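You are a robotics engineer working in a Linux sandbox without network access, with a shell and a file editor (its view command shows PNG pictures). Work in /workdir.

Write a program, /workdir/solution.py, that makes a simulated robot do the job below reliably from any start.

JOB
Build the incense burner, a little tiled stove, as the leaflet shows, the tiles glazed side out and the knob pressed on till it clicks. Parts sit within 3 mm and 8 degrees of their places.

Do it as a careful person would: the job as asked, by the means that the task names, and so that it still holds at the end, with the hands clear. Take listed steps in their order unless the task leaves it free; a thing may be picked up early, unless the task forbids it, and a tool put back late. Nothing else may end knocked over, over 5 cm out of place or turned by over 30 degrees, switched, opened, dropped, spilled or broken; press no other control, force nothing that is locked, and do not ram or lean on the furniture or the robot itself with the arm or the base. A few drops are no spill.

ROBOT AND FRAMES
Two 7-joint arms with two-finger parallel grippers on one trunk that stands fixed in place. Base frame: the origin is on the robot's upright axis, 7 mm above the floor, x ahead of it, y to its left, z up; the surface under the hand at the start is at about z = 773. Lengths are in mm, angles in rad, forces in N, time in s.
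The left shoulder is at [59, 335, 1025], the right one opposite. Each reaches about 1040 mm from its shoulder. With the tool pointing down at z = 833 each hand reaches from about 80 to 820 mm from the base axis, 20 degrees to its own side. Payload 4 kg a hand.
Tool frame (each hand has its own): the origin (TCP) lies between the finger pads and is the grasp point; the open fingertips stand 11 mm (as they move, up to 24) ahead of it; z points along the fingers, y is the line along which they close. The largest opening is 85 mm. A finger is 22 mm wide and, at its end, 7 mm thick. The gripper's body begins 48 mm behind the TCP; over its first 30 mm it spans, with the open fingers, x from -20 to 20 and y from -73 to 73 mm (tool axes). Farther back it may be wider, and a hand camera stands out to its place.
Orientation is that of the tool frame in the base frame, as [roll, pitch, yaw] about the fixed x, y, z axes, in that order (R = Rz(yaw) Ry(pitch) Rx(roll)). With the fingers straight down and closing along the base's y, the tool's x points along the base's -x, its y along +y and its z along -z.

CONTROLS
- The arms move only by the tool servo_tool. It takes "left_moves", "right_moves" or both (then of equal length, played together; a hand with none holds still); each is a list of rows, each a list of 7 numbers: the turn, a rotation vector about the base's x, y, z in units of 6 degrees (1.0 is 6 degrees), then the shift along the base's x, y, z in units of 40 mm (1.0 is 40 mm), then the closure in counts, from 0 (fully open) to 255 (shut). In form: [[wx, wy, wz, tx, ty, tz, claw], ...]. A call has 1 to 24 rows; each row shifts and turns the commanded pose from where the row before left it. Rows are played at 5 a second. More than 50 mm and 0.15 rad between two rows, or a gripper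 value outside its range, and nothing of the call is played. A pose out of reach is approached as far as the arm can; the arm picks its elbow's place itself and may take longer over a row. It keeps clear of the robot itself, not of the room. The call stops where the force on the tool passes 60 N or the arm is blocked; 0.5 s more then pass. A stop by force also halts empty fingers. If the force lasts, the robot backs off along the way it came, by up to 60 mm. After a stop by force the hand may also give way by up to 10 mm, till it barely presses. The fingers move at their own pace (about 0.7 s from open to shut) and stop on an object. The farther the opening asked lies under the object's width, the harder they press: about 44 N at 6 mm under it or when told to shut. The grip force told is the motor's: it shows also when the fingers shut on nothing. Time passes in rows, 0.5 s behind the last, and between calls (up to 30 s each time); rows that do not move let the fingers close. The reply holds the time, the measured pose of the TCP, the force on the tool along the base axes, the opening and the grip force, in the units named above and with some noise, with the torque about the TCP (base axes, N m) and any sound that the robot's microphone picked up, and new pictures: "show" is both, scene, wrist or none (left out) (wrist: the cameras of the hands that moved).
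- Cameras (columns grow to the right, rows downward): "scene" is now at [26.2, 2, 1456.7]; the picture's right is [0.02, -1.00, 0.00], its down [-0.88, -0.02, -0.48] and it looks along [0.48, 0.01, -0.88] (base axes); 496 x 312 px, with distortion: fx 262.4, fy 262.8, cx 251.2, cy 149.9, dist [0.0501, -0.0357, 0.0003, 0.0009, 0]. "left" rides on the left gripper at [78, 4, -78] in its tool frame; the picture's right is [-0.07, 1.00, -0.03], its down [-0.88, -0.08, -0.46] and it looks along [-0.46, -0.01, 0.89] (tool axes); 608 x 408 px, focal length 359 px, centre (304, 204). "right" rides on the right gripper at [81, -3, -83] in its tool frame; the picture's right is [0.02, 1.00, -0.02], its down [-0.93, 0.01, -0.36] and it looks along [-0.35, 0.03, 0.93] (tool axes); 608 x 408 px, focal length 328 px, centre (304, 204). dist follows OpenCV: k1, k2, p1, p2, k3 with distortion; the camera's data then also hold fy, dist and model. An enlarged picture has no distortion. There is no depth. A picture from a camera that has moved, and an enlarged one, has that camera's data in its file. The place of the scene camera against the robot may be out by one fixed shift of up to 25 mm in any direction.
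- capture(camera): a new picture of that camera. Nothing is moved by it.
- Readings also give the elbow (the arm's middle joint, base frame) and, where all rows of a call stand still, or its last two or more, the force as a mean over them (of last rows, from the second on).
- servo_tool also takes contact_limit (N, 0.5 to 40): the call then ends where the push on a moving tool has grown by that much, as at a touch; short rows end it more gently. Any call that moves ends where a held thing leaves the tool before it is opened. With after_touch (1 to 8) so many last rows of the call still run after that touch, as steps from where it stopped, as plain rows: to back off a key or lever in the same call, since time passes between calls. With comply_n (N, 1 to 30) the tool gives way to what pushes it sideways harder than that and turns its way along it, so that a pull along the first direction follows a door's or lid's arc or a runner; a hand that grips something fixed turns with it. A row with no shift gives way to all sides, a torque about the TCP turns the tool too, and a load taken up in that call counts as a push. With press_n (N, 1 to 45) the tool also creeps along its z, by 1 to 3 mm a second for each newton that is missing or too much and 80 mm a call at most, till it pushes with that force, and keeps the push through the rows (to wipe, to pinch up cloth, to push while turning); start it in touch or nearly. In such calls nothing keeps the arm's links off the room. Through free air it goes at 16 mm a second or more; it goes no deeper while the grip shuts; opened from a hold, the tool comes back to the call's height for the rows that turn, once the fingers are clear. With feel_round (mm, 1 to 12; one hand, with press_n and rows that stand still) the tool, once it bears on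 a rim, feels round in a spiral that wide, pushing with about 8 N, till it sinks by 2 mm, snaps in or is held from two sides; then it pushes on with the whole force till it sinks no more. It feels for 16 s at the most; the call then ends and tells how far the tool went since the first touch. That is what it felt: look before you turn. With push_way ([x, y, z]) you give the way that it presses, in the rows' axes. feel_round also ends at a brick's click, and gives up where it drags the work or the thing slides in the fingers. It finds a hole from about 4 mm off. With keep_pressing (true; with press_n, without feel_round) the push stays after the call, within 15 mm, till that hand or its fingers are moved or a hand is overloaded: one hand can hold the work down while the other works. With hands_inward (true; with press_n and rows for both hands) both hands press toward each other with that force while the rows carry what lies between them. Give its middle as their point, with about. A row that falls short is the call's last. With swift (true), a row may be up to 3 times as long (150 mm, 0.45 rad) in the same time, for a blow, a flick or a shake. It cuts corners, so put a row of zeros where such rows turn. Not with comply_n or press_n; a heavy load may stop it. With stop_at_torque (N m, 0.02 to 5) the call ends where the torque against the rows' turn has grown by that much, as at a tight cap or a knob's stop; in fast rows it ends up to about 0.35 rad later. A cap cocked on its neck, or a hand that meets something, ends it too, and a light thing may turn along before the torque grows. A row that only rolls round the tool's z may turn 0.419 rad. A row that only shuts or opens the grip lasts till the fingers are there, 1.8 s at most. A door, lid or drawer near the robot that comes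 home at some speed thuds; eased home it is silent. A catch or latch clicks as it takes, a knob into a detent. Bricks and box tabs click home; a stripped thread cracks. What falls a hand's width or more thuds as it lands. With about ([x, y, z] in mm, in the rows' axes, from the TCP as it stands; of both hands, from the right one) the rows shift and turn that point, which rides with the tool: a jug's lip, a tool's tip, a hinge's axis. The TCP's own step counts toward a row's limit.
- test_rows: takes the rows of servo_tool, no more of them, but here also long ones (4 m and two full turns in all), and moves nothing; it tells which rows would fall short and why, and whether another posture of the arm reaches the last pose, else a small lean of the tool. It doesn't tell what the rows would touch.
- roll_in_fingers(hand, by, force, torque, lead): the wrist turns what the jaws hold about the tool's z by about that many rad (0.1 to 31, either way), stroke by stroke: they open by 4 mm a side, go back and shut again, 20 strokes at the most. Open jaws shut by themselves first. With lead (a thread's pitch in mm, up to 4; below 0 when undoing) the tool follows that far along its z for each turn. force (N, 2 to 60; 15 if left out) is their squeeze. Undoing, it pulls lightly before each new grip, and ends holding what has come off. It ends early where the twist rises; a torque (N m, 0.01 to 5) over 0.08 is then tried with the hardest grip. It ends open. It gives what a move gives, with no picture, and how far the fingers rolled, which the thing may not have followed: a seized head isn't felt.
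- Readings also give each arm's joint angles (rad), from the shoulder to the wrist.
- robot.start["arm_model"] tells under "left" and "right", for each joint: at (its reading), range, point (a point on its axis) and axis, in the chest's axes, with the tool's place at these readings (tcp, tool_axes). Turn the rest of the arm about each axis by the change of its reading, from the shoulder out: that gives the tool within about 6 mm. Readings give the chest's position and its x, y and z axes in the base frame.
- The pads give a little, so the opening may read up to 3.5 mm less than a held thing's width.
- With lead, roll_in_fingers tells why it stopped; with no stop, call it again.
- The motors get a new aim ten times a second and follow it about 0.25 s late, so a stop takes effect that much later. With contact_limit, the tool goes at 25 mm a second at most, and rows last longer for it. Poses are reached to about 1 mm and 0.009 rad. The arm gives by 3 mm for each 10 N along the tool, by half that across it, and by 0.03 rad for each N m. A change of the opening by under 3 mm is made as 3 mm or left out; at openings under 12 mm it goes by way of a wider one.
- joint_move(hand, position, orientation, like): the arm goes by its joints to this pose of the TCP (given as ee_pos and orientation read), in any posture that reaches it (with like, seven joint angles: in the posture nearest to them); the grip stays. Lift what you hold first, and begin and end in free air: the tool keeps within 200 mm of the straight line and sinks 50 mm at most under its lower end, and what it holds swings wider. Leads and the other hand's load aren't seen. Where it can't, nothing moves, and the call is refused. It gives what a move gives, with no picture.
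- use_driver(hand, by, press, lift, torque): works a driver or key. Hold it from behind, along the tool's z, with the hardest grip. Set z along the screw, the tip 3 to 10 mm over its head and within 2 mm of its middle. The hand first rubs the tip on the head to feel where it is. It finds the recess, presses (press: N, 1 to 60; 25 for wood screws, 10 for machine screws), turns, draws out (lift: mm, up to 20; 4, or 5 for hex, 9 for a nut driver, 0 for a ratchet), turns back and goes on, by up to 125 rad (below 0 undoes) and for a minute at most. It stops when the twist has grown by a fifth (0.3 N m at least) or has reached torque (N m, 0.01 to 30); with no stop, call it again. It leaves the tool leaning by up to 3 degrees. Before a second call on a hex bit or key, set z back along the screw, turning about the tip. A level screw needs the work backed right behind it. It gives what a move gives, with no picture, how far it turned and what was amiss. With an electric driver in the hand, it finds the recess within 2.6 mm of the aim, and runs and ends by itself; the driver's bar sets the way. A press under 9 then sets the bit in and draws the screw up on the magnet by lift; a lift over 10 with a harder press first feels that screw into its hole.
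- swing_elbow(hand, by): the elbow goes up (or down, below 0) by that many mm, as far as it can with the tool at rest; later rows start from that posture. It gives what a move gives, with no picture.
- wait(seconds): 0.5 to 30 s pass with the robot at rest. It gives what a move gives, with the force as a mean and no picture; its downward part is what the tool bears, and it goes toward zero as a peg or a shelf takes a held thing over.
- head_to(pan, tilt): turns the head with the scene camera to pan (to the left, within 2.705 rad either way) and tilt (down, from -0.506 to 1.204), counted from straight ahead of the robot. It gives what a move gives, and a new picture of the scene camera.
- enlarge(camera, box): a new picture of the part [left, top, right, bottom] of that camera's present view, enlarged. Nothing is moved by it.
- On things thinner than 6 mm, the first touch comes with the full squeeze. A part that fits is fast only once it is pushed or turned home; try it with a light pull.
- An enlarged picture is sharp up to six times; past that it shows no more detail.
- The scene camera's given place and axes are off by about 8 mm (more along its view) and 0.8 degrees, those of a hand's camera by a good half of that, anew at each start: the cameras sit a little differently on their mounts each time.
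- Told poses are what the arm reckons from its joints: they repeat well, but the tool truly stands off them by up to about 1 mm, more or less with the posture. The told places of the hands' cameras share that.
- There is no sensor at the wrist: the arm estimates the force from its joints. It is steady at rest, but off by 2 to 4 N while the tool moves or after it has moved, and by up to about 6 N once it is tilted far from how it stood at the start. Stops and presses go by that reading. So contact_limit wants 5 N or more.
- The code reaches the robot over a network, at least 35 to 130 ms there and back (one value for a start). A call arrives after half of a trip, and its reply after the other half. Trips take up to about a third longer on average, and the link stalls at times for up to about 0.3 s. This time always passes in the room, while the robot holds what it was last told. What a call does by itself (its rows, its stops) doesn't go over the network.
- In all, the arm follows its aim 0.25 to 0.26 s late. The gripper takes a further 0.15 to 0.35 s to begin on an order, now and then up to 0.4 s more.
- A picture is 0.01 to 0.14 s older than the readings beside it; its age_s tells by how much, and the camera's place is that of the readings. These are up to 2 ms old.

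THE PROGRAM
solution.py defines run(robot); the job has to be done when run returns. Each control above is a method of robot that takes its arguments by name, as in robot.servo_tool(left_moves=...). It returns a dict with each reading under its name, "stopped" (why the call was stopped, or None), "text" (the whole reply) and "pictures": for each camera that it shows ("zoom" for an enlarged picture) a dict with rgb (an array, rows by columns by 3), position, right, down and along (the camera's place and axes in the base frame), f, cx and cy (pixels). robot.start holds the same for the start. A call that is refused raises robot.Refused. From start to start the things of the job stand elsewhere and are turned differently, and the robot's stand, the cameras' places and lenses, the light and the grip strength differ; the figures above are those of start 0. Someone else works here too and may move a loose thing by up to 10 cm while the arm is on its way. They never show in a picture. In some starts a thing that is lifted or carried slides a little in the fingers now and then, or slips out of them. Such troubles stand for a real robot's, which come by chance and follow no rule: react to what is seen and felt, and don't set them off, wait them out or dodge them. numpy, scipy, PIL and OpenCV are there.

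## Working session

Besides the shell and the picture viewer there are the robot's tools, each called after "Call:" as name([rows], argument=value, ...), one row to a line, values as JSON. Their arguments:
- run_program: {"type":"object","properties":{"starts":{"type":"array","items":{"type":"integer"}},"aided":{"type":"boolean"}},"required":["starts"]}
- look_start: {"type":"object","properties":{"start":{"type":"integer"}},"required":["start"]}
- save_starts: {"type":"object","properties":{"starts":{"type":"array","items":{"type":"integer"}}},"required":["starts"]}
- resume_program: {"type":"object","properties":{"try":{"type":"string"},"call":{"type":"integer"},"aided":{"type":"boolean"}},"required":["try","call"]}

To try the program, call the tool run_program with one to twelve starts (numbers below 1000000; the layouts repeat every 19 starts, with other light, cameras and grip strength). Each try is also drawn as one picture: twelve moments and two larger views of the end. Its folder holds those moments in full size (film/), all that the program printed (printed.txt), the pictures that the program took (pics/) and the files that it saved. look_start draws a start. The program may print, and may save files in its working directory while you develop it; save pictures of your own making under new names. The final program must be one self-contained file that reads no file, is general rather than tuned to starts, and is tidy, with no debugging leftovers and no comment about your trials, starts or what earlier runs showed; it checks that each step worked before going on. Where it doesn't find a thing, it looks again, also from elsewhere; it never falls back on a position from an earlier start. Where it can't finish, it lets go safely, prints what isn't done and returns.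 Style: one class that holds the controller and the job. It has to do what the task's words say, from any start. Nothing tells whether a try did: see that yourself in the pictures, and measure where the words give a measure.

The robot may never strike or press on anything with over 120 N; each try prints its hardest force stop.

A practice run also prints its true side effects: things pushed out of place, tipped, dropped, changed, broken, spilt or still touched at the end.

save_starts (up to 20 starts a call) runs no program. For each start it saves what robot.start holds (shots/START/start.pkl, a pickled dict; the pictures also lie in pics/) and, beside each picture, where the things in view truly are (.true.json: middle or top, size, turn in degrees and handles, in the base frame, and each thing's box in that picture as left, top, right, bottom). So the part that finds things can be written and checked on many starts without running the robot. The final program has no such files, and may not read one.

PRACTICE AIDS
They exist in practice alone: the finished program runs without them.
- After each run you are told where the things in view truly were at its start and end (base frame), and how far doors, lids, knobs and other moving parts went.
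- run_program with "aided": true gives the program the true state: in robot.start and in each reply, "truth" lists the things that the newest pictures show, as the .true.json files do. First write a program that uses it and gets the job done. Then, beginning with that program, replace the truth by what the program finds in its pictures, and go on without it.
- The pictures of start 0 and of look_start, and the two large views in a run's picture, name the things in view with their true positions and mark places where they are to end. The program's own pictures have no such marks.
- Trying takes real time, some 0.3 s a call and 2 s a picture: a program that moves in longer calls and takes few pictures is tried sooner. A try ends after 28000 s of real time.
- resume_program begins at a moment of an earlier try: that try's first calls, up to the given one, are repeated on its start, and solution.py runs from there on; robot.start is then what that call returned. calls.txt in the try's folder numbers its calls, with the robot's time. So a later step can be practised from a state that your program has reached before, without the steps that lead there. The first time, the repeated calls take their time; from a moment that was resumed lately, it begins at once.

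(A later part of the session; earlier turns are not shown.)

View /workdir/tmp/a.png

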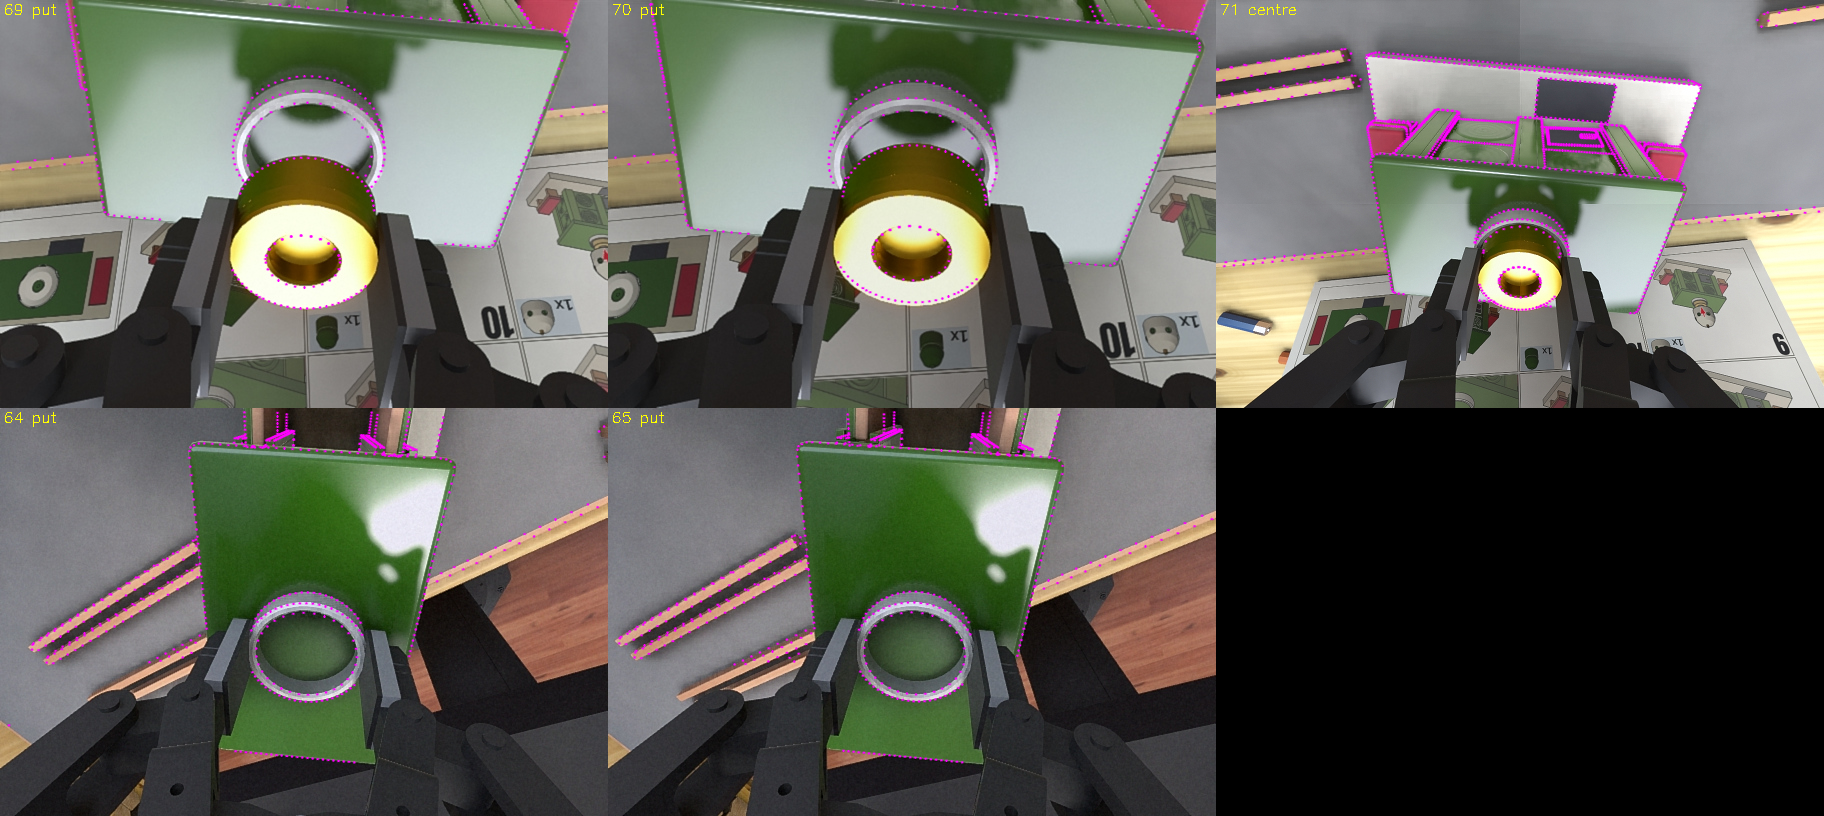

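```bash
cd /workdir && ls && cat src/i_job.py
```

```text
__pycache__
base0.py
base1.py
dev_tail.py
devlib.py
e1.py
e10.py
e11.py
e12.py
e2.py
e3.py
e4.py
e5.py
e6.py
e7.py
e8.py
e9.py
exp.py
exp_drop.py
fin.py
fit1.py
fit2.py
fit3.py
fit4.py
fit5.py
lg.sh
log.txt
mk.sh
mont.py
off.py
pics
runs
shots
solution.py
src
src_ctx4
src_ctx4b
src_ctx5
src_ctx6
src_ctx6b
st.py
start0
sub.py
t1.py
t10.py
t11.py
t12.py
t13.py
t14.py
t15.py
t16.py
t17.py
t18.py
t19.py
t2.py
t20.py
t21.py
t22.py
t23.py
t24.py
t25.py
t26.py
t27.py
t28.py
t29.py
t3.py
t30.py
t31.py
t32.py
t33.py
t34.py
t4.py
t40.py
t41.py
t42.py
t43.py
t44.py
t45.py
t46.py
t47.py
t48.py
t49.py
t5.py
t50.py
t51.py
t52.py
t53.py
t54.py
t55.py
t56.py
t57.py
t58.py
t59.py
t6.py
t60.py
t61.py
t62.py
t63.py
t64.py
t65.py
t66.py
t7.py
t8.py
t9.py
tmp
tri.py
vw.py

    # ------------------------------------------------------------ taking a part and putting it down

    def corners(self, kind, place):
        return apply(place, self.shape(kind).corners)

    def best_shift(self, part, place, view, way, least, most):
        """How far a part has to be shifted this way to suit the view best; small shifts are preferred."""
        shape, camera, shifts = self.shape(part.kind), camera_from_base(view), np.arange(least, most, 0.4)
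        self.read_colours(view)
        screens = self.screens(view, apply(place, shape.middle), shape.radius + most, [part])
        scores = slide_scores(view, shape, camera @ place, screens, camera[:3, :3] @ way, shifts)
        return shifts[np.argmax(scores * np.where(abs(shifts) < 1.9, 1.3, 1))]

    def check(self, hand, part):
        """Measures a part below the hand, and gives it up for lost if it is not there."""
        self.rest()
        view = self.close_view(hand, self.corners(part.kind, part.pose), 15)
        across = unit(view.tool[:3, 1] * (1, 1, 0))
        along = np.cross(across, Z)
        fits = [self.measure(part.kind, pose(k * across) @ part.pose, [view], [part], RESTING) for k in (0, -2, 2)]
        place = best_fit(fits).pose
        place = pose(along * self.best_shift(part, place, view, along, -4.8, 5)) @ place
        fit = self.measure(part.kind, place, [view], [part], RESTING, (1, 0.7, 0.7, 0.5))
        if max(fit.quality, fit.share - 0.35) < 0.42 or norm((fit.pose - part.pose)[:3, 3]) > 6:
            self.lose(part, self.middle(part))
            raise RuntimeError(f"the {part.kind} is not where it should be")
        part.pose = fit.pose

    def pick(self, plan):
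        """Looks at the part from close by, takes it and lifts it."""
        hand, part, grasp, start = plan.hand, plan.part, plan.grasp, plan.start
        part.pose = start.place
        try:
            self.travel(hand, start.tool @ pose(-LIFT * Z), start.gap)
        except RuntimeError:
            self.failed_grasps.append(start.tool)
            raise
        self.check(hand, part)
        goal = part.pose @ grasp.local @ pose(-hand.pads)
        if self.settle(hand, goal, 1.0):
            self.set_gap(hand, grasp.width - 4 if part.kind == "cone" else 0)
        if not self.holds(hand, grasp.width - 4.5, grasp.width + 3):
            self.failed_grasps.append(goal)
            self.let_go(hand, start.gap, LIFT)
            self.lose(part, self.middle(part))
            raise RuntimeError(f"the fingers did not get the {part.kind}")
        grip = inverse(self.tool(hand)) @ part.pose
        grip[1, 3] = inverse(grasp.local)[1, 3] + hand.pads[1]
        hand.load, hand.grip, hand.width, self.brush = part, grip, grasp.width, 0.0
        self.shift(hand, LIFT * Z, 15)
        if part.kind == "dome":
            hand.grip = grip @ turn(Z * self.vent_angle(hand))

    def vent_angle(self, hand):
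        """How far the held dome is spun from the way the leaflet shows it, with one of its vents at the front."""
        self.rest()
        place = self.tool(hand) @ hand.grip
        view = self.close_view(hand, self.corners("dome", place))
        self.read_colours(view)
        angles = heading(inverse(camera_from_base(view) @ place)[:3, 3]) + np.linspace(-np.pi, np.pi, 61) / VENT_COUNT
        arc = VENT_RADIUS * (np.outer(np.cos(angles), X) + np.outer(np.sin(angles), Y))
        band = self.scale * np.array([arc + (VENT_HEIGHT + up) * Z for up in (-3, 0, 3)])
        green = look_up(view, locate(view, apply(place, band)), GREEN).sum(0)
        return np.angle(green @ np.exp(1j * VENT_COUNT * (angles - heading(-Y)))) / VENT_COUNT

    def ease_off(self, hand):
        """Takes off any upward or downward push."""
        self.play(hand, [pose(Z * (self.tool(hand) - hand.aim)[2, 3]) @ hand.aim])

    def let_go(self, hand, gap, rise):
        """Takes off any push, opens the fingers and rises."""
        hand.load = None
        self.ease_off(hand)
        self.set_gap(hand, gap)
        self.shift(hand, rise * Z, 15)

    def correct_height(self, hand, by):
        """Takes the load to hang this much higher, on the same line of sight from the camera."""
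        sight = apply(hand.grip, self.shape(hand.load.kind).middle) - hand.mount[:3, 3]
        hand.grip = pose(sight * by / min(self.tool(hand)[2, :3] @ sight, -norm(sight) / 2)) @ hand.grip

    def sight_load(self, hand, view):
        """Measures how the load sits in the fingers, where it may have slid or swung. Returns by how much it has."""
        part, before = hand.load, view.tool @ hand.grip
        slide = self.best_shift(part, before, view, -Z, -8, 16)
        pivot = view.tool @ pose((fingertip(hand.width) - 5) * Z)
        hanging = inverse(pivot) @ pose(-Z * slide * (abs(slide) > 1.3)) @ before
        fits = [self.measure(part.kind, pivot @ turn(swing) @ hanging, [view], [part], HELD, (1.5, 1, 0.7, 0.5),
                             view.tool[:3, :3]) for swing in (0 * Z, *SWINGS.get(part.kind, ()))]
        fit = max(fits, key=lambda fit: fit.share + 0.12 * (fit is fits[0]))
        if fit.quality < 0.35:
            fit = self.improve(fit, [view], [part], 0.55)
        if fit.quality >= 0.35:
            hand.grip, sunk = inverse(view.tool) @ fit.pose, (before - fit.pose)[2, 3]
            if abs(sunk) < 2.7:
                self.correct_height(hand, sunk)
        return norm((view.tool @ hand.grip - before)[:3, 3])

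    def sight_base(self, base, view):
        """Measures the thing that takes the load. Returns by how much its place changed."""
        before = self.levelled(base.kind, base.pose)
        fit = self.measure_level(base, before, [view])
        if fit.share < 0.5:
            self.stove_in_doubt = True
            raise RuntimeError(f"the {base.kind} is not where it was")
        if base is self.frame:
            self.move_stove(fit.pose)
        base.pose = fit.pose
        return norm((fit.pose - before)[:3, 3])

    def aim_load(self, hand, seat, budget=np.inf):
        """The best stance that brings the load to its seat as it is held, or None."""
        spin_step = 2 * np.pi / VENT_COUNT if seat.name == "dome" else SPIN_STEP
        grasp = Record(local=inverse(hand.grip), width=hand.width, spin_step=spin_step)
        return self.stance(hand, hand.load, self.seat_pose(seat), grasp, seat.depth + 20, seat.lean + 0.1, budget,
                           slack=1.5)

    def put(self, hand, seat):
        """Lines the load up with a seat by sight, lowers it in by touch and lets go."""
        part, base, end = hand.load, self.base_of(seat), self.aim_load(hand, seat)
        if not end:
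            raise RuntimeError(f"the {part.kind} cannot reach its place as it is held")
        local, on_board = inverse(base.pose) @ end.place, base is self.board

        def above(height, aside=(0, 0)):
            tool = base.pose @ local @ inverse(hand.grip)
            return pose(rot(Z * heading(tool[:3, 0])) @ np.r_[aside, height]) @ tool

        def height():
            return (self.tool(hand) - above(0))[2, 3]

        def sight():
            self.rest()
            tools = self.tool(hand), above(seat.depth - 5)
            view = self.close_view(hand, np.vstack([self.corners(part.kind, tool @ hand.grip) for tool in tools]), 25)
            return (0 if on_board else self.sight_base(base, view)) + self.sight_load(hand, view)

        # The cornice would hide the frame, so it is held aside for the look.
        lookout = next(((x, 0) for x in (-60, -40, -20) if seat.name == "cornice"
                        and self.reachable(hand, above(seat.depth + 22, (x, 0)))), (0, 0))
        self.travel(hand, above(seat.depth + 22, lookout))
        self.clicked = False
        for number, aside in enumerate(FEELING):
            if sight() > 2.5:
                self.settle(hand, above(seat.depth + 12, lookout), 2)
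                sight()
            bite = fingertip(hand.width) - self.corners(part.kind, hand.grip)[:, 2].min()
            if part.kind in ("tile", "door") and bite < 5 and not on_board:
                raise RuntimeError(f"the {part.kind} has slid too far in the fingers")
            if self.settle(hand, above(seat.depth + 4, aside), 2 if on_board else 0.5):
                self.shift(hand, -(height() + 10) * Z, 2, contact_limit=7)
            seated = height() < seat.enough
            if seated and (abs(height()) < 1.3 or number or seat.name not in LOOSE_FITTING):
                break
            touched_at = 0 if seated else np.clip(height(), seat.depth - 1.6, seat.depth)
            if abs(touched_at - height()) < 12:
                self.correct_height(hand, touched_at - height())
            self.shift(hand, (seat.depth + 12 - height()) * Z, 10)
            self.glide(hand, above(seat.depth + 12, lookout), 15)
        else:
            raise RuntimeError(f"the {part.kind} does not go into its place")
        if seat.name == "knob":
            self.press_home(hand)
            self.centre(hand, base)
        part.pose = base.pose @ local
        if seat.name in LOOSE_FITTING:
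            self.centre(hand, part)
        self.let_go(hand, end.gap, max(LIFT, seat.depth))
        self.check(hand, part)
        if seat.name == "knob" and self.clicked:
            base.pose = part.pose @ inverse(local)

    def press_home(self, hand):
        """Presses down, harder and harder, until the knob clicks."""
        for force in (14, 24, 34, 44):
            if not self.clicked:
                self.play(hand, [hand.aim] * 10, press_n=force, push_way=[0, 0, -1])
                self.shift(hand, 8 * Z, 2, contact_limit=5)  # the stop takes the push off again

    def centre(self, hand, part):
        """Slides a part that has play in its seat to the middle of what it stands on, and of the stove."""
        things = part, self.base_of(next(seat for seat in self.seats if seat.kind == part.kind)), self.frame
        self.ease_off(hand)
        for _ in range(3):
            self.rest()
            views = [self.wide_view(hand, fine=True)]
            own, *below = (self.measure_level(thing, thing.pose, views, step) for thing, step in zip(things, (2, 2, 1)))
            middles = [apply(fit.pose, self.scale * STOVE_Y * Y * (fit.kind == "frame")) for fit in below]
            weights = [min(fit.count, 50) * (fit.share > 0.5) for fit in below]
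            if own.share < 0.5 or not any(weights):
                break
            part.pose, before = own.pose, self.tool(hand)
            offset = (np.average(middles, 0, weights) - part.pose[:3, 3]) * (1, 1, 0)
            if not 0.9 < norm(offset) < 4.5:
                break
            self.settle(hand, pose(offset + 0.3 * Z) @ before, 0.6)
            part.pose = pose((self.tool(hand) - before)[:3, 3] * (1, 1, 0)) @ part.pose

    def set_down(self, hand):
        """Puts the load on a free spot, upright if the hand can turn it so, or else back where it was."""
        part, tool = hand.load, self.tool(hand)
        for up in Z, max(SIDES, key=lambda side: side @ (tool @ hand.grip)[2, :3]):
            for spot in islice(self.spots(part, tool[:3, 3], up), 60):
                if self.aim_load(hand, spot, 14):
                    return self.put(hand, spot)
        return self.put(hand, self.spot_at(inverse(self.board.pose) @ part.pose))

    # ------------------------------------------------------------ the job

    def note_seated(self, seat):
        """The part that has been seen to sit in this seat, if any; it then counts as built in."""
        for part in self.loose(seat.kind):
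            error = inverse(self.seat_pose(seat)) @ part.pose
            yaw = wrap(heading(error[:3, 0]), PERIODS[part.kind]) if part.kind in PERIODS else 0
            if norm(error[:3, 3]) < 2.8 and np.hypot(norm(error[:2, 2]), yaw) < 0.13:
                part.built, seat.part = True, part
        return seat.part

    def on_stove(self, part):
        return (abs(apply(inverse(self.frame.pose), self.middle(part))) < self.shape("frame").high)[:2].all()

    def fill(self, seat):
        """Moves a part to this seat, by way of free spots where it needs a new grasp."""
        for entry in self.missing:
            if entry.near is not None or not self.loose(seat.kind):
                self.find_again(entry, self.seat_pose(seat))
        if seat.kind == "door":
            self.seek_door()
        for _ in range(5):
            if self.note_seated(seat):
                break
            if not (parts := self.loose(seat.kind)):
                raise RuntimeError(f"no {seat.kind} is in sight")
            parts = [part for part in parts if self.on_stove(part)] or parts
            plan = self.plan(parts, self.endings(parts[0], [seat]), budget=25) or self.detour(parts, seat)
            self.pick(plan)
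            self.put(plan.hand, plan.seat)

    def press_knob(self):
        """Presses the knob home with the fingertips, if it has not clicked while it was held."""
        if not self.clicked:
            top = apply(self.seat_pose(self.seats[-1]), self.shape("knob").high * Z)
            hand = self.nearer_hand(top)
            self.travel(hand, pose(top + (fingertip(0) + 25) * Z, tool_axes(1.3 * hand.side)), 0)
            self.shift(hand, -30 * Z, 2, contact_limit=7)
            self.press_home(hand)
            self.let_go(hand, 0, LIFT)

    def recover(self):
        """After a setback: lifts the hands clear, inspects the stove if need be, and puts down any load."""
        self.rest()
        for hand in self.hands:
            for _ in range(5):
                if self.clearance(apply(self.tool(hand), self.outline(hand)), [hand.load]) < 15:
                    self.shift(hand, 30 * Z, 15)
        if self.stove_in_doubt:
            self.inspect()
        for hand in self.hands:
            if hand.load:
                self.set_down(hand)

    def prepare(self):
        """Gets to know the scene, and lists the seats at the kit's size.

        A part is in once it touches down less than enough above its seat; lean is how far the tool may lean there.
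        """
        if not self.board:
            self.calibrate()
        self.survey()
        self.seats = [Record(name=name, kind=kind, base=base, local=pose(self.scale * np.array(place), rot(Z * yaw)),
                             enough={"tile": 7, "door": 7, "bench": 2.4, "cone": 4}.get(kind, 5),
                             depth=self.scale * depth, lean=0.45, cost=0.0, part=None)
                      for name, kind, base, place, yaw, depth in seat_list()]

    def withdraw(self, hand):
        """Takes a hand out of the way; anything that it still holds is first lowered onto what lies beneath."""
        if hand.load:
            self.shift(hand, (self.board.pose - hand.aim)[2, 3] * Z, 5, contact_limit=7)
            hand.load.pose = self.tool(hand) @ hand.grip
            self.let_go(hand, hand.width + 10, LIFT)
        self.park(hand)

    def attempt(self, step):
        """Runs a step, and tells why if it does not work."""
        try:
            step()
        except (RuntimeError, ValueError, cv2.error, self.robot.Refused) as setback:
            print(setback)

    def persist(self, step, done, tries):
        """Has goes at a step until it is done."""
        for _ in range(tries):
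            if not any(hand.load for hand in self.hands):
                self.attempt(step)
            if done():
                return True
            self.attempt(self.recover)
        return False

    def fill_seats(self):
        """Follows the leaflet, step by step, as far as that works."""
        def next_step():
            self.fill(next(seat for seat in self.seats if not seat.part))

        return all(seat.part or self.persist(next_step, lambda: seat.part, 9) for seat in self.seats)

    def build(self):
        """The whole job."""
        pressed = False
        if self.persist(self.prepare, lambda: self.seats, 3) and self.fill_seats():
            pressed = self.persist(self.press_knob, lambda: self.clicked, 2)
            self.attempt(self.inspect)
            self.fill_seats()
        for hand, _ in product(self.hands, range(3)):
            if not hand.parked or hand.load:
                self.attempt(partial(self.withdraw, hand))
        undone = [seat.name for seat in self.seats if not seat.part] if self.seats else ["all parts"]
        undone += [] if pressed else ["pressing the knob home"]
        print("Not done: " + ", ".join(undone) if undone else "The incense burner is built.")


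def run(robot):
    StoveBuilder(robot).build()
```

```bash
cd /workdir && cat src/g_see.py
```

```text
    # ------------------------------------------------------------ measuring things

    def read_colours(self, view):
        """Sorts a view's pixels by colour, with the board as the grey card."""
        if view.colours is None:
            where = locate(view, apply(self.board.pose, lattice(np.arange(-115, 116, 5), np.arange(-425, 426, 5))))
            tones = sample(view.tone, where[in_picture(view, where)])
            if view.hand.grey is not None:
                change = 2 * np.log(tones / view.hand.grey)
                tones = tones[(np.ptp(change, axis=1) < 0.12) & (abs(change[:, 1]) < 0.4)]
            if len(tones) > 250:
                view.hand.grey = np.median(tones, axis=0)
            height = (view.tool @ view.hand.mount)[2, 3] - self.board.pose[2, 3]
            view.colours = np.dstack([colour_maps(view, view.hand.grey), edge_maps(view, round(view.focal / height))])

    def screens(self, view, middle, radius, apart_from=()):
        """The fingers, and the things that may hide some of this ball from the camera."""
        camera = camera_from_base(view)
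        way = unit(apply(camera, middle))
        screens = [finger_screen(view)]
        for thing in self.others(*apart_from):
            shape = self.shape(thing.kind)
            place = inverse(view.hand.mount) @ view.hand.grip if thing is view.hand.load else camera @ thing.pose
            if norm(np.cross(way, apply(place, shape.middle))) < shape.radius + radius:
                screens.append((shape, place, -0.3))
        return screens

    def measure(self, kind, place, views, apart_from=(), spread=LOOSE, reaches=(2.5, 2, 1.5, 1, 1, 0.7),
                axes=np.eye(3)):
        """Fits a part to the views, from a pose near its own. The quality tells how well it fits (up to 1)."""
        shape = self.shape(kind)
        centred = place @ pose(shape.middle)

        def moved(change):
            return nudged(centred, np.r_[axes @ change[:3], axes @ change[3:]]) @ pose(-shape.middle)

        sights = [(view, shape, lambda change, camera=camera_from_base(view): camera @ moved(change),
                   self.screens(view, centred[:3, 3], shape.radius, apart_from))
                  for view in views if in_picture(view, locate(view, apply(place, shape.edge[::20]))).any()]
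        fit = fit_edges(sights, spread, reaches)
        matches = [[0.0] * 4]
        for view, _, to_camera, screens in sights:
            self.read_colours(view)
            matches.append(colour_matches(view, shape, to_camera(fit.values), screens))
        fit.kind, fit.pose, fit.colour = kind, moved(fit.values), np.concatenate(matches).mean()
        fit.quality = fit.share * fit.count / (fit.count + 15) * fit.colour ** 0.4
        return fit

    def measure_level(self, thing, place, views, step=2.0):
        """Fits a thing that stands level, from this pose and from one step to each side of it."""
        fits = (self.measure(thing.kind, pose(step * side) @ place, views, [thing], LEVEL)
                for side in (0 * Z, *SIDES[:4]))
        return max(fits, key=lambda fit: fit.share)

    def improve(self, fit, views, apart_from, enough):
        """Fits again from shifted and turned poses for as long as that helps."""
        shape = self.shape(fit.kind)
        angle = min(0.4, 8 / shape.radius)
        turns = [(shape.middle, angle * side) for side in SIDES] + [(shape.high * Z, 0.4 * side) for side in SIDES[:4]]
        if fit.kind == "tile" and abs(fit.pose[2, 2]) < 0.9:
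            turns.append((shape.middle, Y * np.pi / 2))
        changes = [pose(pivot, rot(by)) @ pose(-pivot) for pivot, by in turns]
        changes += [pose(3.5 * side) for side in (0 * Z, *SIDES)]
        for _ in range(4):
            if fit.quality > enough:
                break
            best = best_fit(self.measure(fit.kind, fit.pose @ change, views, apart_from) for change in changes)
            gain, fit = best.quality - fit.quality, best
            if gain < 0.03:
                break
        return fit

    def overlaps(self, kind, place, other, margin=-1.5):
        """Whether a good share of a part's surface lies inside another thing, grown by the margin."""
        shape, other_shape = self.shape(kind), self.shape(other.kind)
        if norm(apply(place, shape.middle) - self.middle(other)) > shape.radius + other_shape.radius:
            return False
        points = (shape.skin + margin * shape.normal)[::len(shape.skin) // 100 + 1]
        return (depths(other_shape, apply(inverse(other.pose) @ place, points)).min(1) < 0).mean() > 0.1

    def search(self, kind, views, count, middle, half, fallen=False):
        """The best fits of a kind of part, within half (along the board's x and y) of the middle, on that level."""
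        shape, cell = self.shape(kind), 2.0 if self.shape(kind).radius < 40 else 3.5
        levels = (-9, -4.5, 0, 5, 10.5, 16) if fallen else (-9, -4.5, 0)
        centre = apply(inverse(self.board.pose), middle)
        xs, ys = (np.arange(centre[k] - half[k], centre[k] + half[k], cell) for k in (0, 1))
        points = apply(self.board.pose, [lattice(xs, ys, centre[2] + level) for level in levels])
        field = Record(points=points, cell=cell, remoteness=self.beyond(points, 8))
        for view in views:
            self.read_colours(view)
        known = [(apply(thing.pose, solid), own) for thing in self.others(self.board)
                 for solid, own in zip(self.shape(thing.kind).solids, self.shape(thing.kind).colours)]
        guesses = []
        for up, colour in RESTS[kind] + FALLS[kind] * fallen:
            masks = [solid for solid, own in known if solid[:, 2].max() > middle[2] + (2 if own == colour else 20)]
            sights = [open_sight(view, masks) for view in views]
            period = PERIODS.get(kind) if abs(up[2]) == 1 else 2 * np.pi
            guesses += sightings(views, sights, shape, (up, colour), period, field)
        fits = []
        for _, place in sorted(guesses, key=lambda guess: -guess[0]):
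            near = [fit for fit in fits if self.overlaps(kind, place, fit)]
            alike = [fit for fit in near if fit.pose[2, :3] @ place[2, :3] > 0.7]
            if len(alike) < 3 and all(fit.quality < 0.6 for fit in near) and len(fits) < 5 * count + 20:
                place = self.measure(kind, place, views, spread=LEVEL, reaches=(2, 2, 1.5, 1)).pose
                fits.append(self.measure(kind, place, views, reaches=(1.2, 1, 0.7, 0.7)))
        chosen = []
        for fit in sorted(fits, key=lambda fit: -fit.quality):
            taken = any(self.overlaps(kind, fit.pose, other, margin) for other in chosen for margin in (-1.5, 2.5))
            taken |= any(self.overlaps(kind, fit.pose, other, -3) for other in self.others(self.board))
            if not taken and len(chosen) < count + 2:
                fit = self.improve(fit, views, (), 0.85 if fallen else 0.6)
                flat = self.measure(kind, self.levelled(kind, fit.pose, 10), views, spread=LEVEL)
                chosen.append(flat if flat.quality > max(fit.quality - 0.08, 0.5) else fit)
        for fit in chosen:  # off the board lie other things, and these are most easily taken for small parts
            fit.quality -= self.beyond(self.middle(fit)) / (80 * shape.radius if fallen else 1000)
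        return [fit for fit in sorted(chosen, key=lambda fit: -fit.quality) if fit.quality > 0.44][:count]

    # ------------------------------------------------------------ getting to know the scene

    def spot_frame(self, hand, near):
        """Finds the frame roughly from high above, looking from other sides if need be."""
        for dx, dy, spin in ((0, 0, 0.7), (-60, 60, 1.6), (60, -60, 1.2), (-40, -150, 0.7), (0, 180, 1.2)):
            self.face(hand, near + (dx, dy, 0), 430, hand.side * spin, 0.2)
            view = self.wide_view(hand)
            place, likeness = match_frame(view, near + (dx, dy, 0), 180, np.radians(np.arange(0, 360, 5)))
            if likeness > 0.65:
                return place, view
        raise RuntimeError("the frame is not in sight")

    def calibrate(self):
        """Measures the frame, the kit's size and where the cameras truly sit, from views all round the frame."""
        self.things, self.board, self.scale, self.shapes = [], None, 1.0, {}
        rough, view = self.spot_frame(self.hands[1], AHEAD)
        self.frame = self.add_thing("frame", rough)
        self.add_thing("leaflet", pose(rough[:3, 3] - 60 * X))
        views = [view]
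        for hand in self.hands[::-1]:
            for distance, spin, pitch, roll in ((260, 0.3, -0.25, 0), (230, 0.8, 0.45, 0), (330, 1.57, -0.2, 0.4),
                                                (350, 1.7, 0.35, -0.2), (210, 2.9, 0.15, 0)):
                self.face(hand, self.middle(self.frame), distance, hand.side * spin, pitch, hand.side * roll)
                views.append(self.wide_view(hand))
        self.fit_cameras(views, rough)
        self.board = self.add_thing("board", pose(self.frame.pose[:3, 3] - 20 * X))
        beside = self.scale * lattice(np.arange(-150, 151, 6), np.arange(-105, 106, 6), 1).reshape(-1, 3)
        beside = apply(self.frame.pose, beside[depths(self.shape("frame"), beside).min(1) > 15])
        beside = beside[abs(beside[:, 0] - self.board.pose[0, 3]) < 70]
        for hand in self.hands:
            tones = [sample(view.tone, locate(view, beside)) for view in views if view.hand is hand]
            hand.grey = np.median(np.vstack(tones), axis=0)

    def fit_cameras(self, views, rough):
        """Fits the frame's pose and size, and each hand's camera mount and the offset of its pads, to the views."""
        spread = np.array([20, 20, 20, 1e-4, 1e-4, 0.1, 0.03] + [5, 5, 5, 0.01, 0.01, 0.01, 0.7, 0.7, 0.05] * 2)

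        def own(hand, values):
            return values[7:16] if hand.side > 0 else values[16:]

        def to_camera(view, values):
            mount = nudged(view.hand.told_mount, own(view.hand, values))
            return inverse(view.tool @ mount) @ nudged(rough, values) @ np.diag([1 + values[6]] * 3 + [1])

        def pads_to_camera(hand, values):
            return inverse(nudged(hand.told_mount, own(hand, values))) @ pose(own(hand, values)[6:])

        def misfit(shares):
            seen = [pixels(view, apply(to_camera(view, shares * spread), marks)) for view in views]
            return np.r_[shares, np.subtract(seen, matched).ravel() / 4]

        marks, yaws = [(-40, 0, BASE_TOP), (40, 0, BASE_TOP)], heading(rough[:3, 0]) + np.radians([-4, -2, 0, 2, 4])
        matched = [locate(view, apply(match_frame(view, rough[:3, 3], 35, yaws)[0], marks)) for view in views]
        start = least_squares(misfit, np.zeros(len(spread)), loss="soft_l1").x * spread
        sights = [(view, self.shape("frame"), partial(to_camera, view), [finger_screen(view, 8)]) for view in views]
        fit = fit_edges(sights, spread, (6, 5, 4, 4, 3, 3, 2, 2, 1.5, 1, 0.7, 0.7), start)
        if np.sort(fit.shares)[1] < 0.45 or abs(fit.values[6]) > 0.12:
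            raise RuntimeError("the views of the frame do not agree")
        pads = make_shape(PAD_FACES, spacing=0.7)
        sights += [(view, pads, partial(pads_to_camera, view.hand), []) for view in views]
        values = fit_edges(sights, spread, (2.5, 2, 1.5, 1, 1, 0.7, 0.5), fit.values).values
        for hand in self.hands:
            hand.mount, hand.pads = nudged(hand.told_mount, own(hand, values)), own(hand, values)[6:]
        self.frame.pose, self.scale, self.shapes = nudged(rough, values), 1 + values[6], {}

    def sweep(self):
        """Fine views of the whole board and the table around it."""
        views = []
        for hand in self.hands:
            for across, roll in ((130, -0.3), (90, 0.3), (290, 0.3), (290, -0.3), (430, 0)):
                target = apply(self.board.pose, (-15, hand.side * across, 0))
                self.face(hand, target, 350, hand.side * 1.57, 0.3, hand.side * roll)
                views.append(self.wide_view(hand, fine=True))
                self.read_colours(views[-1])
        return views

    def survey(self):
        """Finds the board and the loose parts."""
        self.things, self.missing = [thing for thing in self.things if thing.kind not in KIT], []
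        views = self.sweep()
        place, likeness = match_board(views, self.scale, self.frame.pose[:3, 3])
        if likeness < 0.4:
            raise RuntimeError("the board is not in sight")
        place = self.measure_level(self.board, place, views, 3).pose
        for thing in self.loose("board", "leaflet"):
            thing.pose = place
        for kind, count in KIT.items():
            half = 200, 480 if kind == "tile" else 570
            fits = self.search(kind, views, count, apply(self.board.pose, 30 * X), half)
            for fit in fits:
                self.add_thing(kind, fit.pose)
            self.missing += [Record(kind=kind, near=None, farther=0) for _ in range(count - len(fits))]
        self.tell_door(views)

    def tell_door(self, views):
        """Marks the tile whose glazed face shows a dark plate in these views as the fire door."""
        plate = self.scale * lattice(np.arange(-12, 13, 2), np.arange(22, 31, 2), -4.3).reshape(-1, 3)[:, (0, 2, 1)]
        for tile in self.loose("tile"):
            for view in views:
                to_camera = camera_from_base(view) @ tile.pose
                if unit(inverse(to_camera)[:3, 3])[1] < -0.2:
                    screens = self.screens(view, self.middle(tile), 30, [tile])
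                    points = apply(tile.pose, plate[unobstructed(view, self.shape("tile"), to_camera, plate, screens)])
                    tile.plate += look_up(view, locate(view, points), DARK).sum(), len(points)
        door = max(self.loose("tile"), key=lambda tile: tile.plate[0] / (tile.plate[1] + 10), default=None)
        if door and door.plate[0] > 0.5 * (door.plate[1] + 20):
            door.kind = "door"

    def seek_door(self):
        """Looks at the glazed faces, those seen least first, until the fire door shows."""
        for tile in sorted(self.loose("tile"), key=lambda tile: tile.plate[1]):
            if self.loose("door"):
                break
            hand = self.nearer_hand(self.middle(tile))
            self.face(hand, self.middle(tile), 200, heading(tile.pose[:3, 1]), -0.15)
            view = self.wide_view(hand, fine=True)
            self.read_colours(view)
            self.tell_door([view])

    def nearer_hand(self, point):
        """The nearer hand, or the free one."""
        return min(self.hands, key=lambda hand: norm(point - hand.shoulder) + 1000 * bool(hand.load))

    def look_around(self, hand, point, distance):
        """Views of a place from three sides."""
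        views = []
        for spin, pitch, roll in ((1.57, 0.05, 0), (1.3, 0.5, 0.3), (1.8, 0.5, -0.3)):
            self.face(hand, point, distance, hand.side * spin, pitch, hand.side * roll)
            views.append(self.wide_view(hand, fine=True))
        return views

    def lose(self, thing, near):
        """Forgets where a thing is, and notes near which point to look for it."""
        self.things = self.others(thing)
        self.missing.append(Record(kind=thing.kind, near=np.r_[near[:2], self.board.pose[2, 3]], farther=0))

    def review(self, near, views):
        """Measures the parts around a place anew, as a falling one may have hit them."""
        for part in self.loose("door", *KIT):
            if norm(self.middle(part) - near) < 130:
                fit = self.improve(self.measure(part.kind, part.pose, views, [part]), views, [part], 0.55)
                if fit.quality > 0.5:
                    part.pose = fit.pose
                elif fit.count > 80:
                    self.lose(part, self.middle(part))

    def find_again(self, entry, seat_place):
        """Looks for a missing part where it was last seen, and then everywhere, farther out each time."""
        stove_top = apply(self.frame.pose, self.scale * np.array([0, STOVE_Y, POST_TOP - CORNICE_PLUG + CORNICE_TOP]))
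        for near in [None] if entry.near is None else [entry.near, None]:
            if near is None:
                views, near, half = self.sweep(), apply(self.board.pose, 50 * X), np.add((230, 590), entry.farther)
            else:
                views, half = self.look_around(self.nearer_hand(near), near, 300), (190, 190)
                self.review(near, views)
            fits = [fit for fit in [self.measure(entry.kind, seat_place, views)] if fit.quality > 0.5]
            fits += self.search(entry.kind, views, 1, near, half)
            for region in (near, half), (stove_top, (90, 90)):
                if all(fit.quality < 0.6 for fit in fits):
                    fits += self.search(entry.kind, views, 1, *region, fallen=True)
            if fits:
                self.add_thing(entry.kind, best_fit(fits).pose)
                self.missing = [other for other in self.missing if other is not entry]
                return
        entry.near, entry.farther = None, min(entry.farther + 80, 160)

    def move_stove(self, place):
        """Takes the frame, with all that is built into it, to stand at this place."""
        change = place @ inverse(self.frame.pose)
        for thing in self.things:
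            if thing.built:
                thing.pose = change @ thing.pose

    def find_stove(self, views):
        """Measures anew where the stove stands."""
        before = self.frame.pose
        yaws = heading(before[:3, 0]) + np.radians(np.arange(-75, 76, 3))
        best = self.measure_level(self.frame, before, views)
        for view in views:
            if best.share < 0.6:
                start, _ = match_frame(view, before[:3, 3], 130, yaws)
                self.move_stove(start)
                fit = self.measure("frame", start, views, [self.frame], LEVEL, (6, 5, 4, 3, 2, 2, 1, 1))
                best = max(best, fit, key=lambda fit: fit.share)
        self.move_stove(best.pose if best.share > 0.4 else before)
        if best.share <= 0.4:
            raise RuntimeError("the stove is not in sight")

    def inspect(self):
        """Looks the stove over; a bench or a loose top part that has left its seat is missing again."""
        views = self.look_around(min(self.hands, key=lambda hand: hand.parked), self.middle(self.frame), 370)
        self.find_stove(views)
        filled = [seat for seat in self.seats if seat.part]
        for seat in filled:
            if seat.kind == "bench" or seat is filled[-1] and seat.kind in LOOSE_FITTING:
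                fit = self.measure_level(seat.part, seat.part.pose, views)
                if fit.quality < 0.3 and fit.count > 80:
                    self.lose(seat.part, self.middle(seat.part))
                    seat.part = None
        self.stove_in_doubt = False
```

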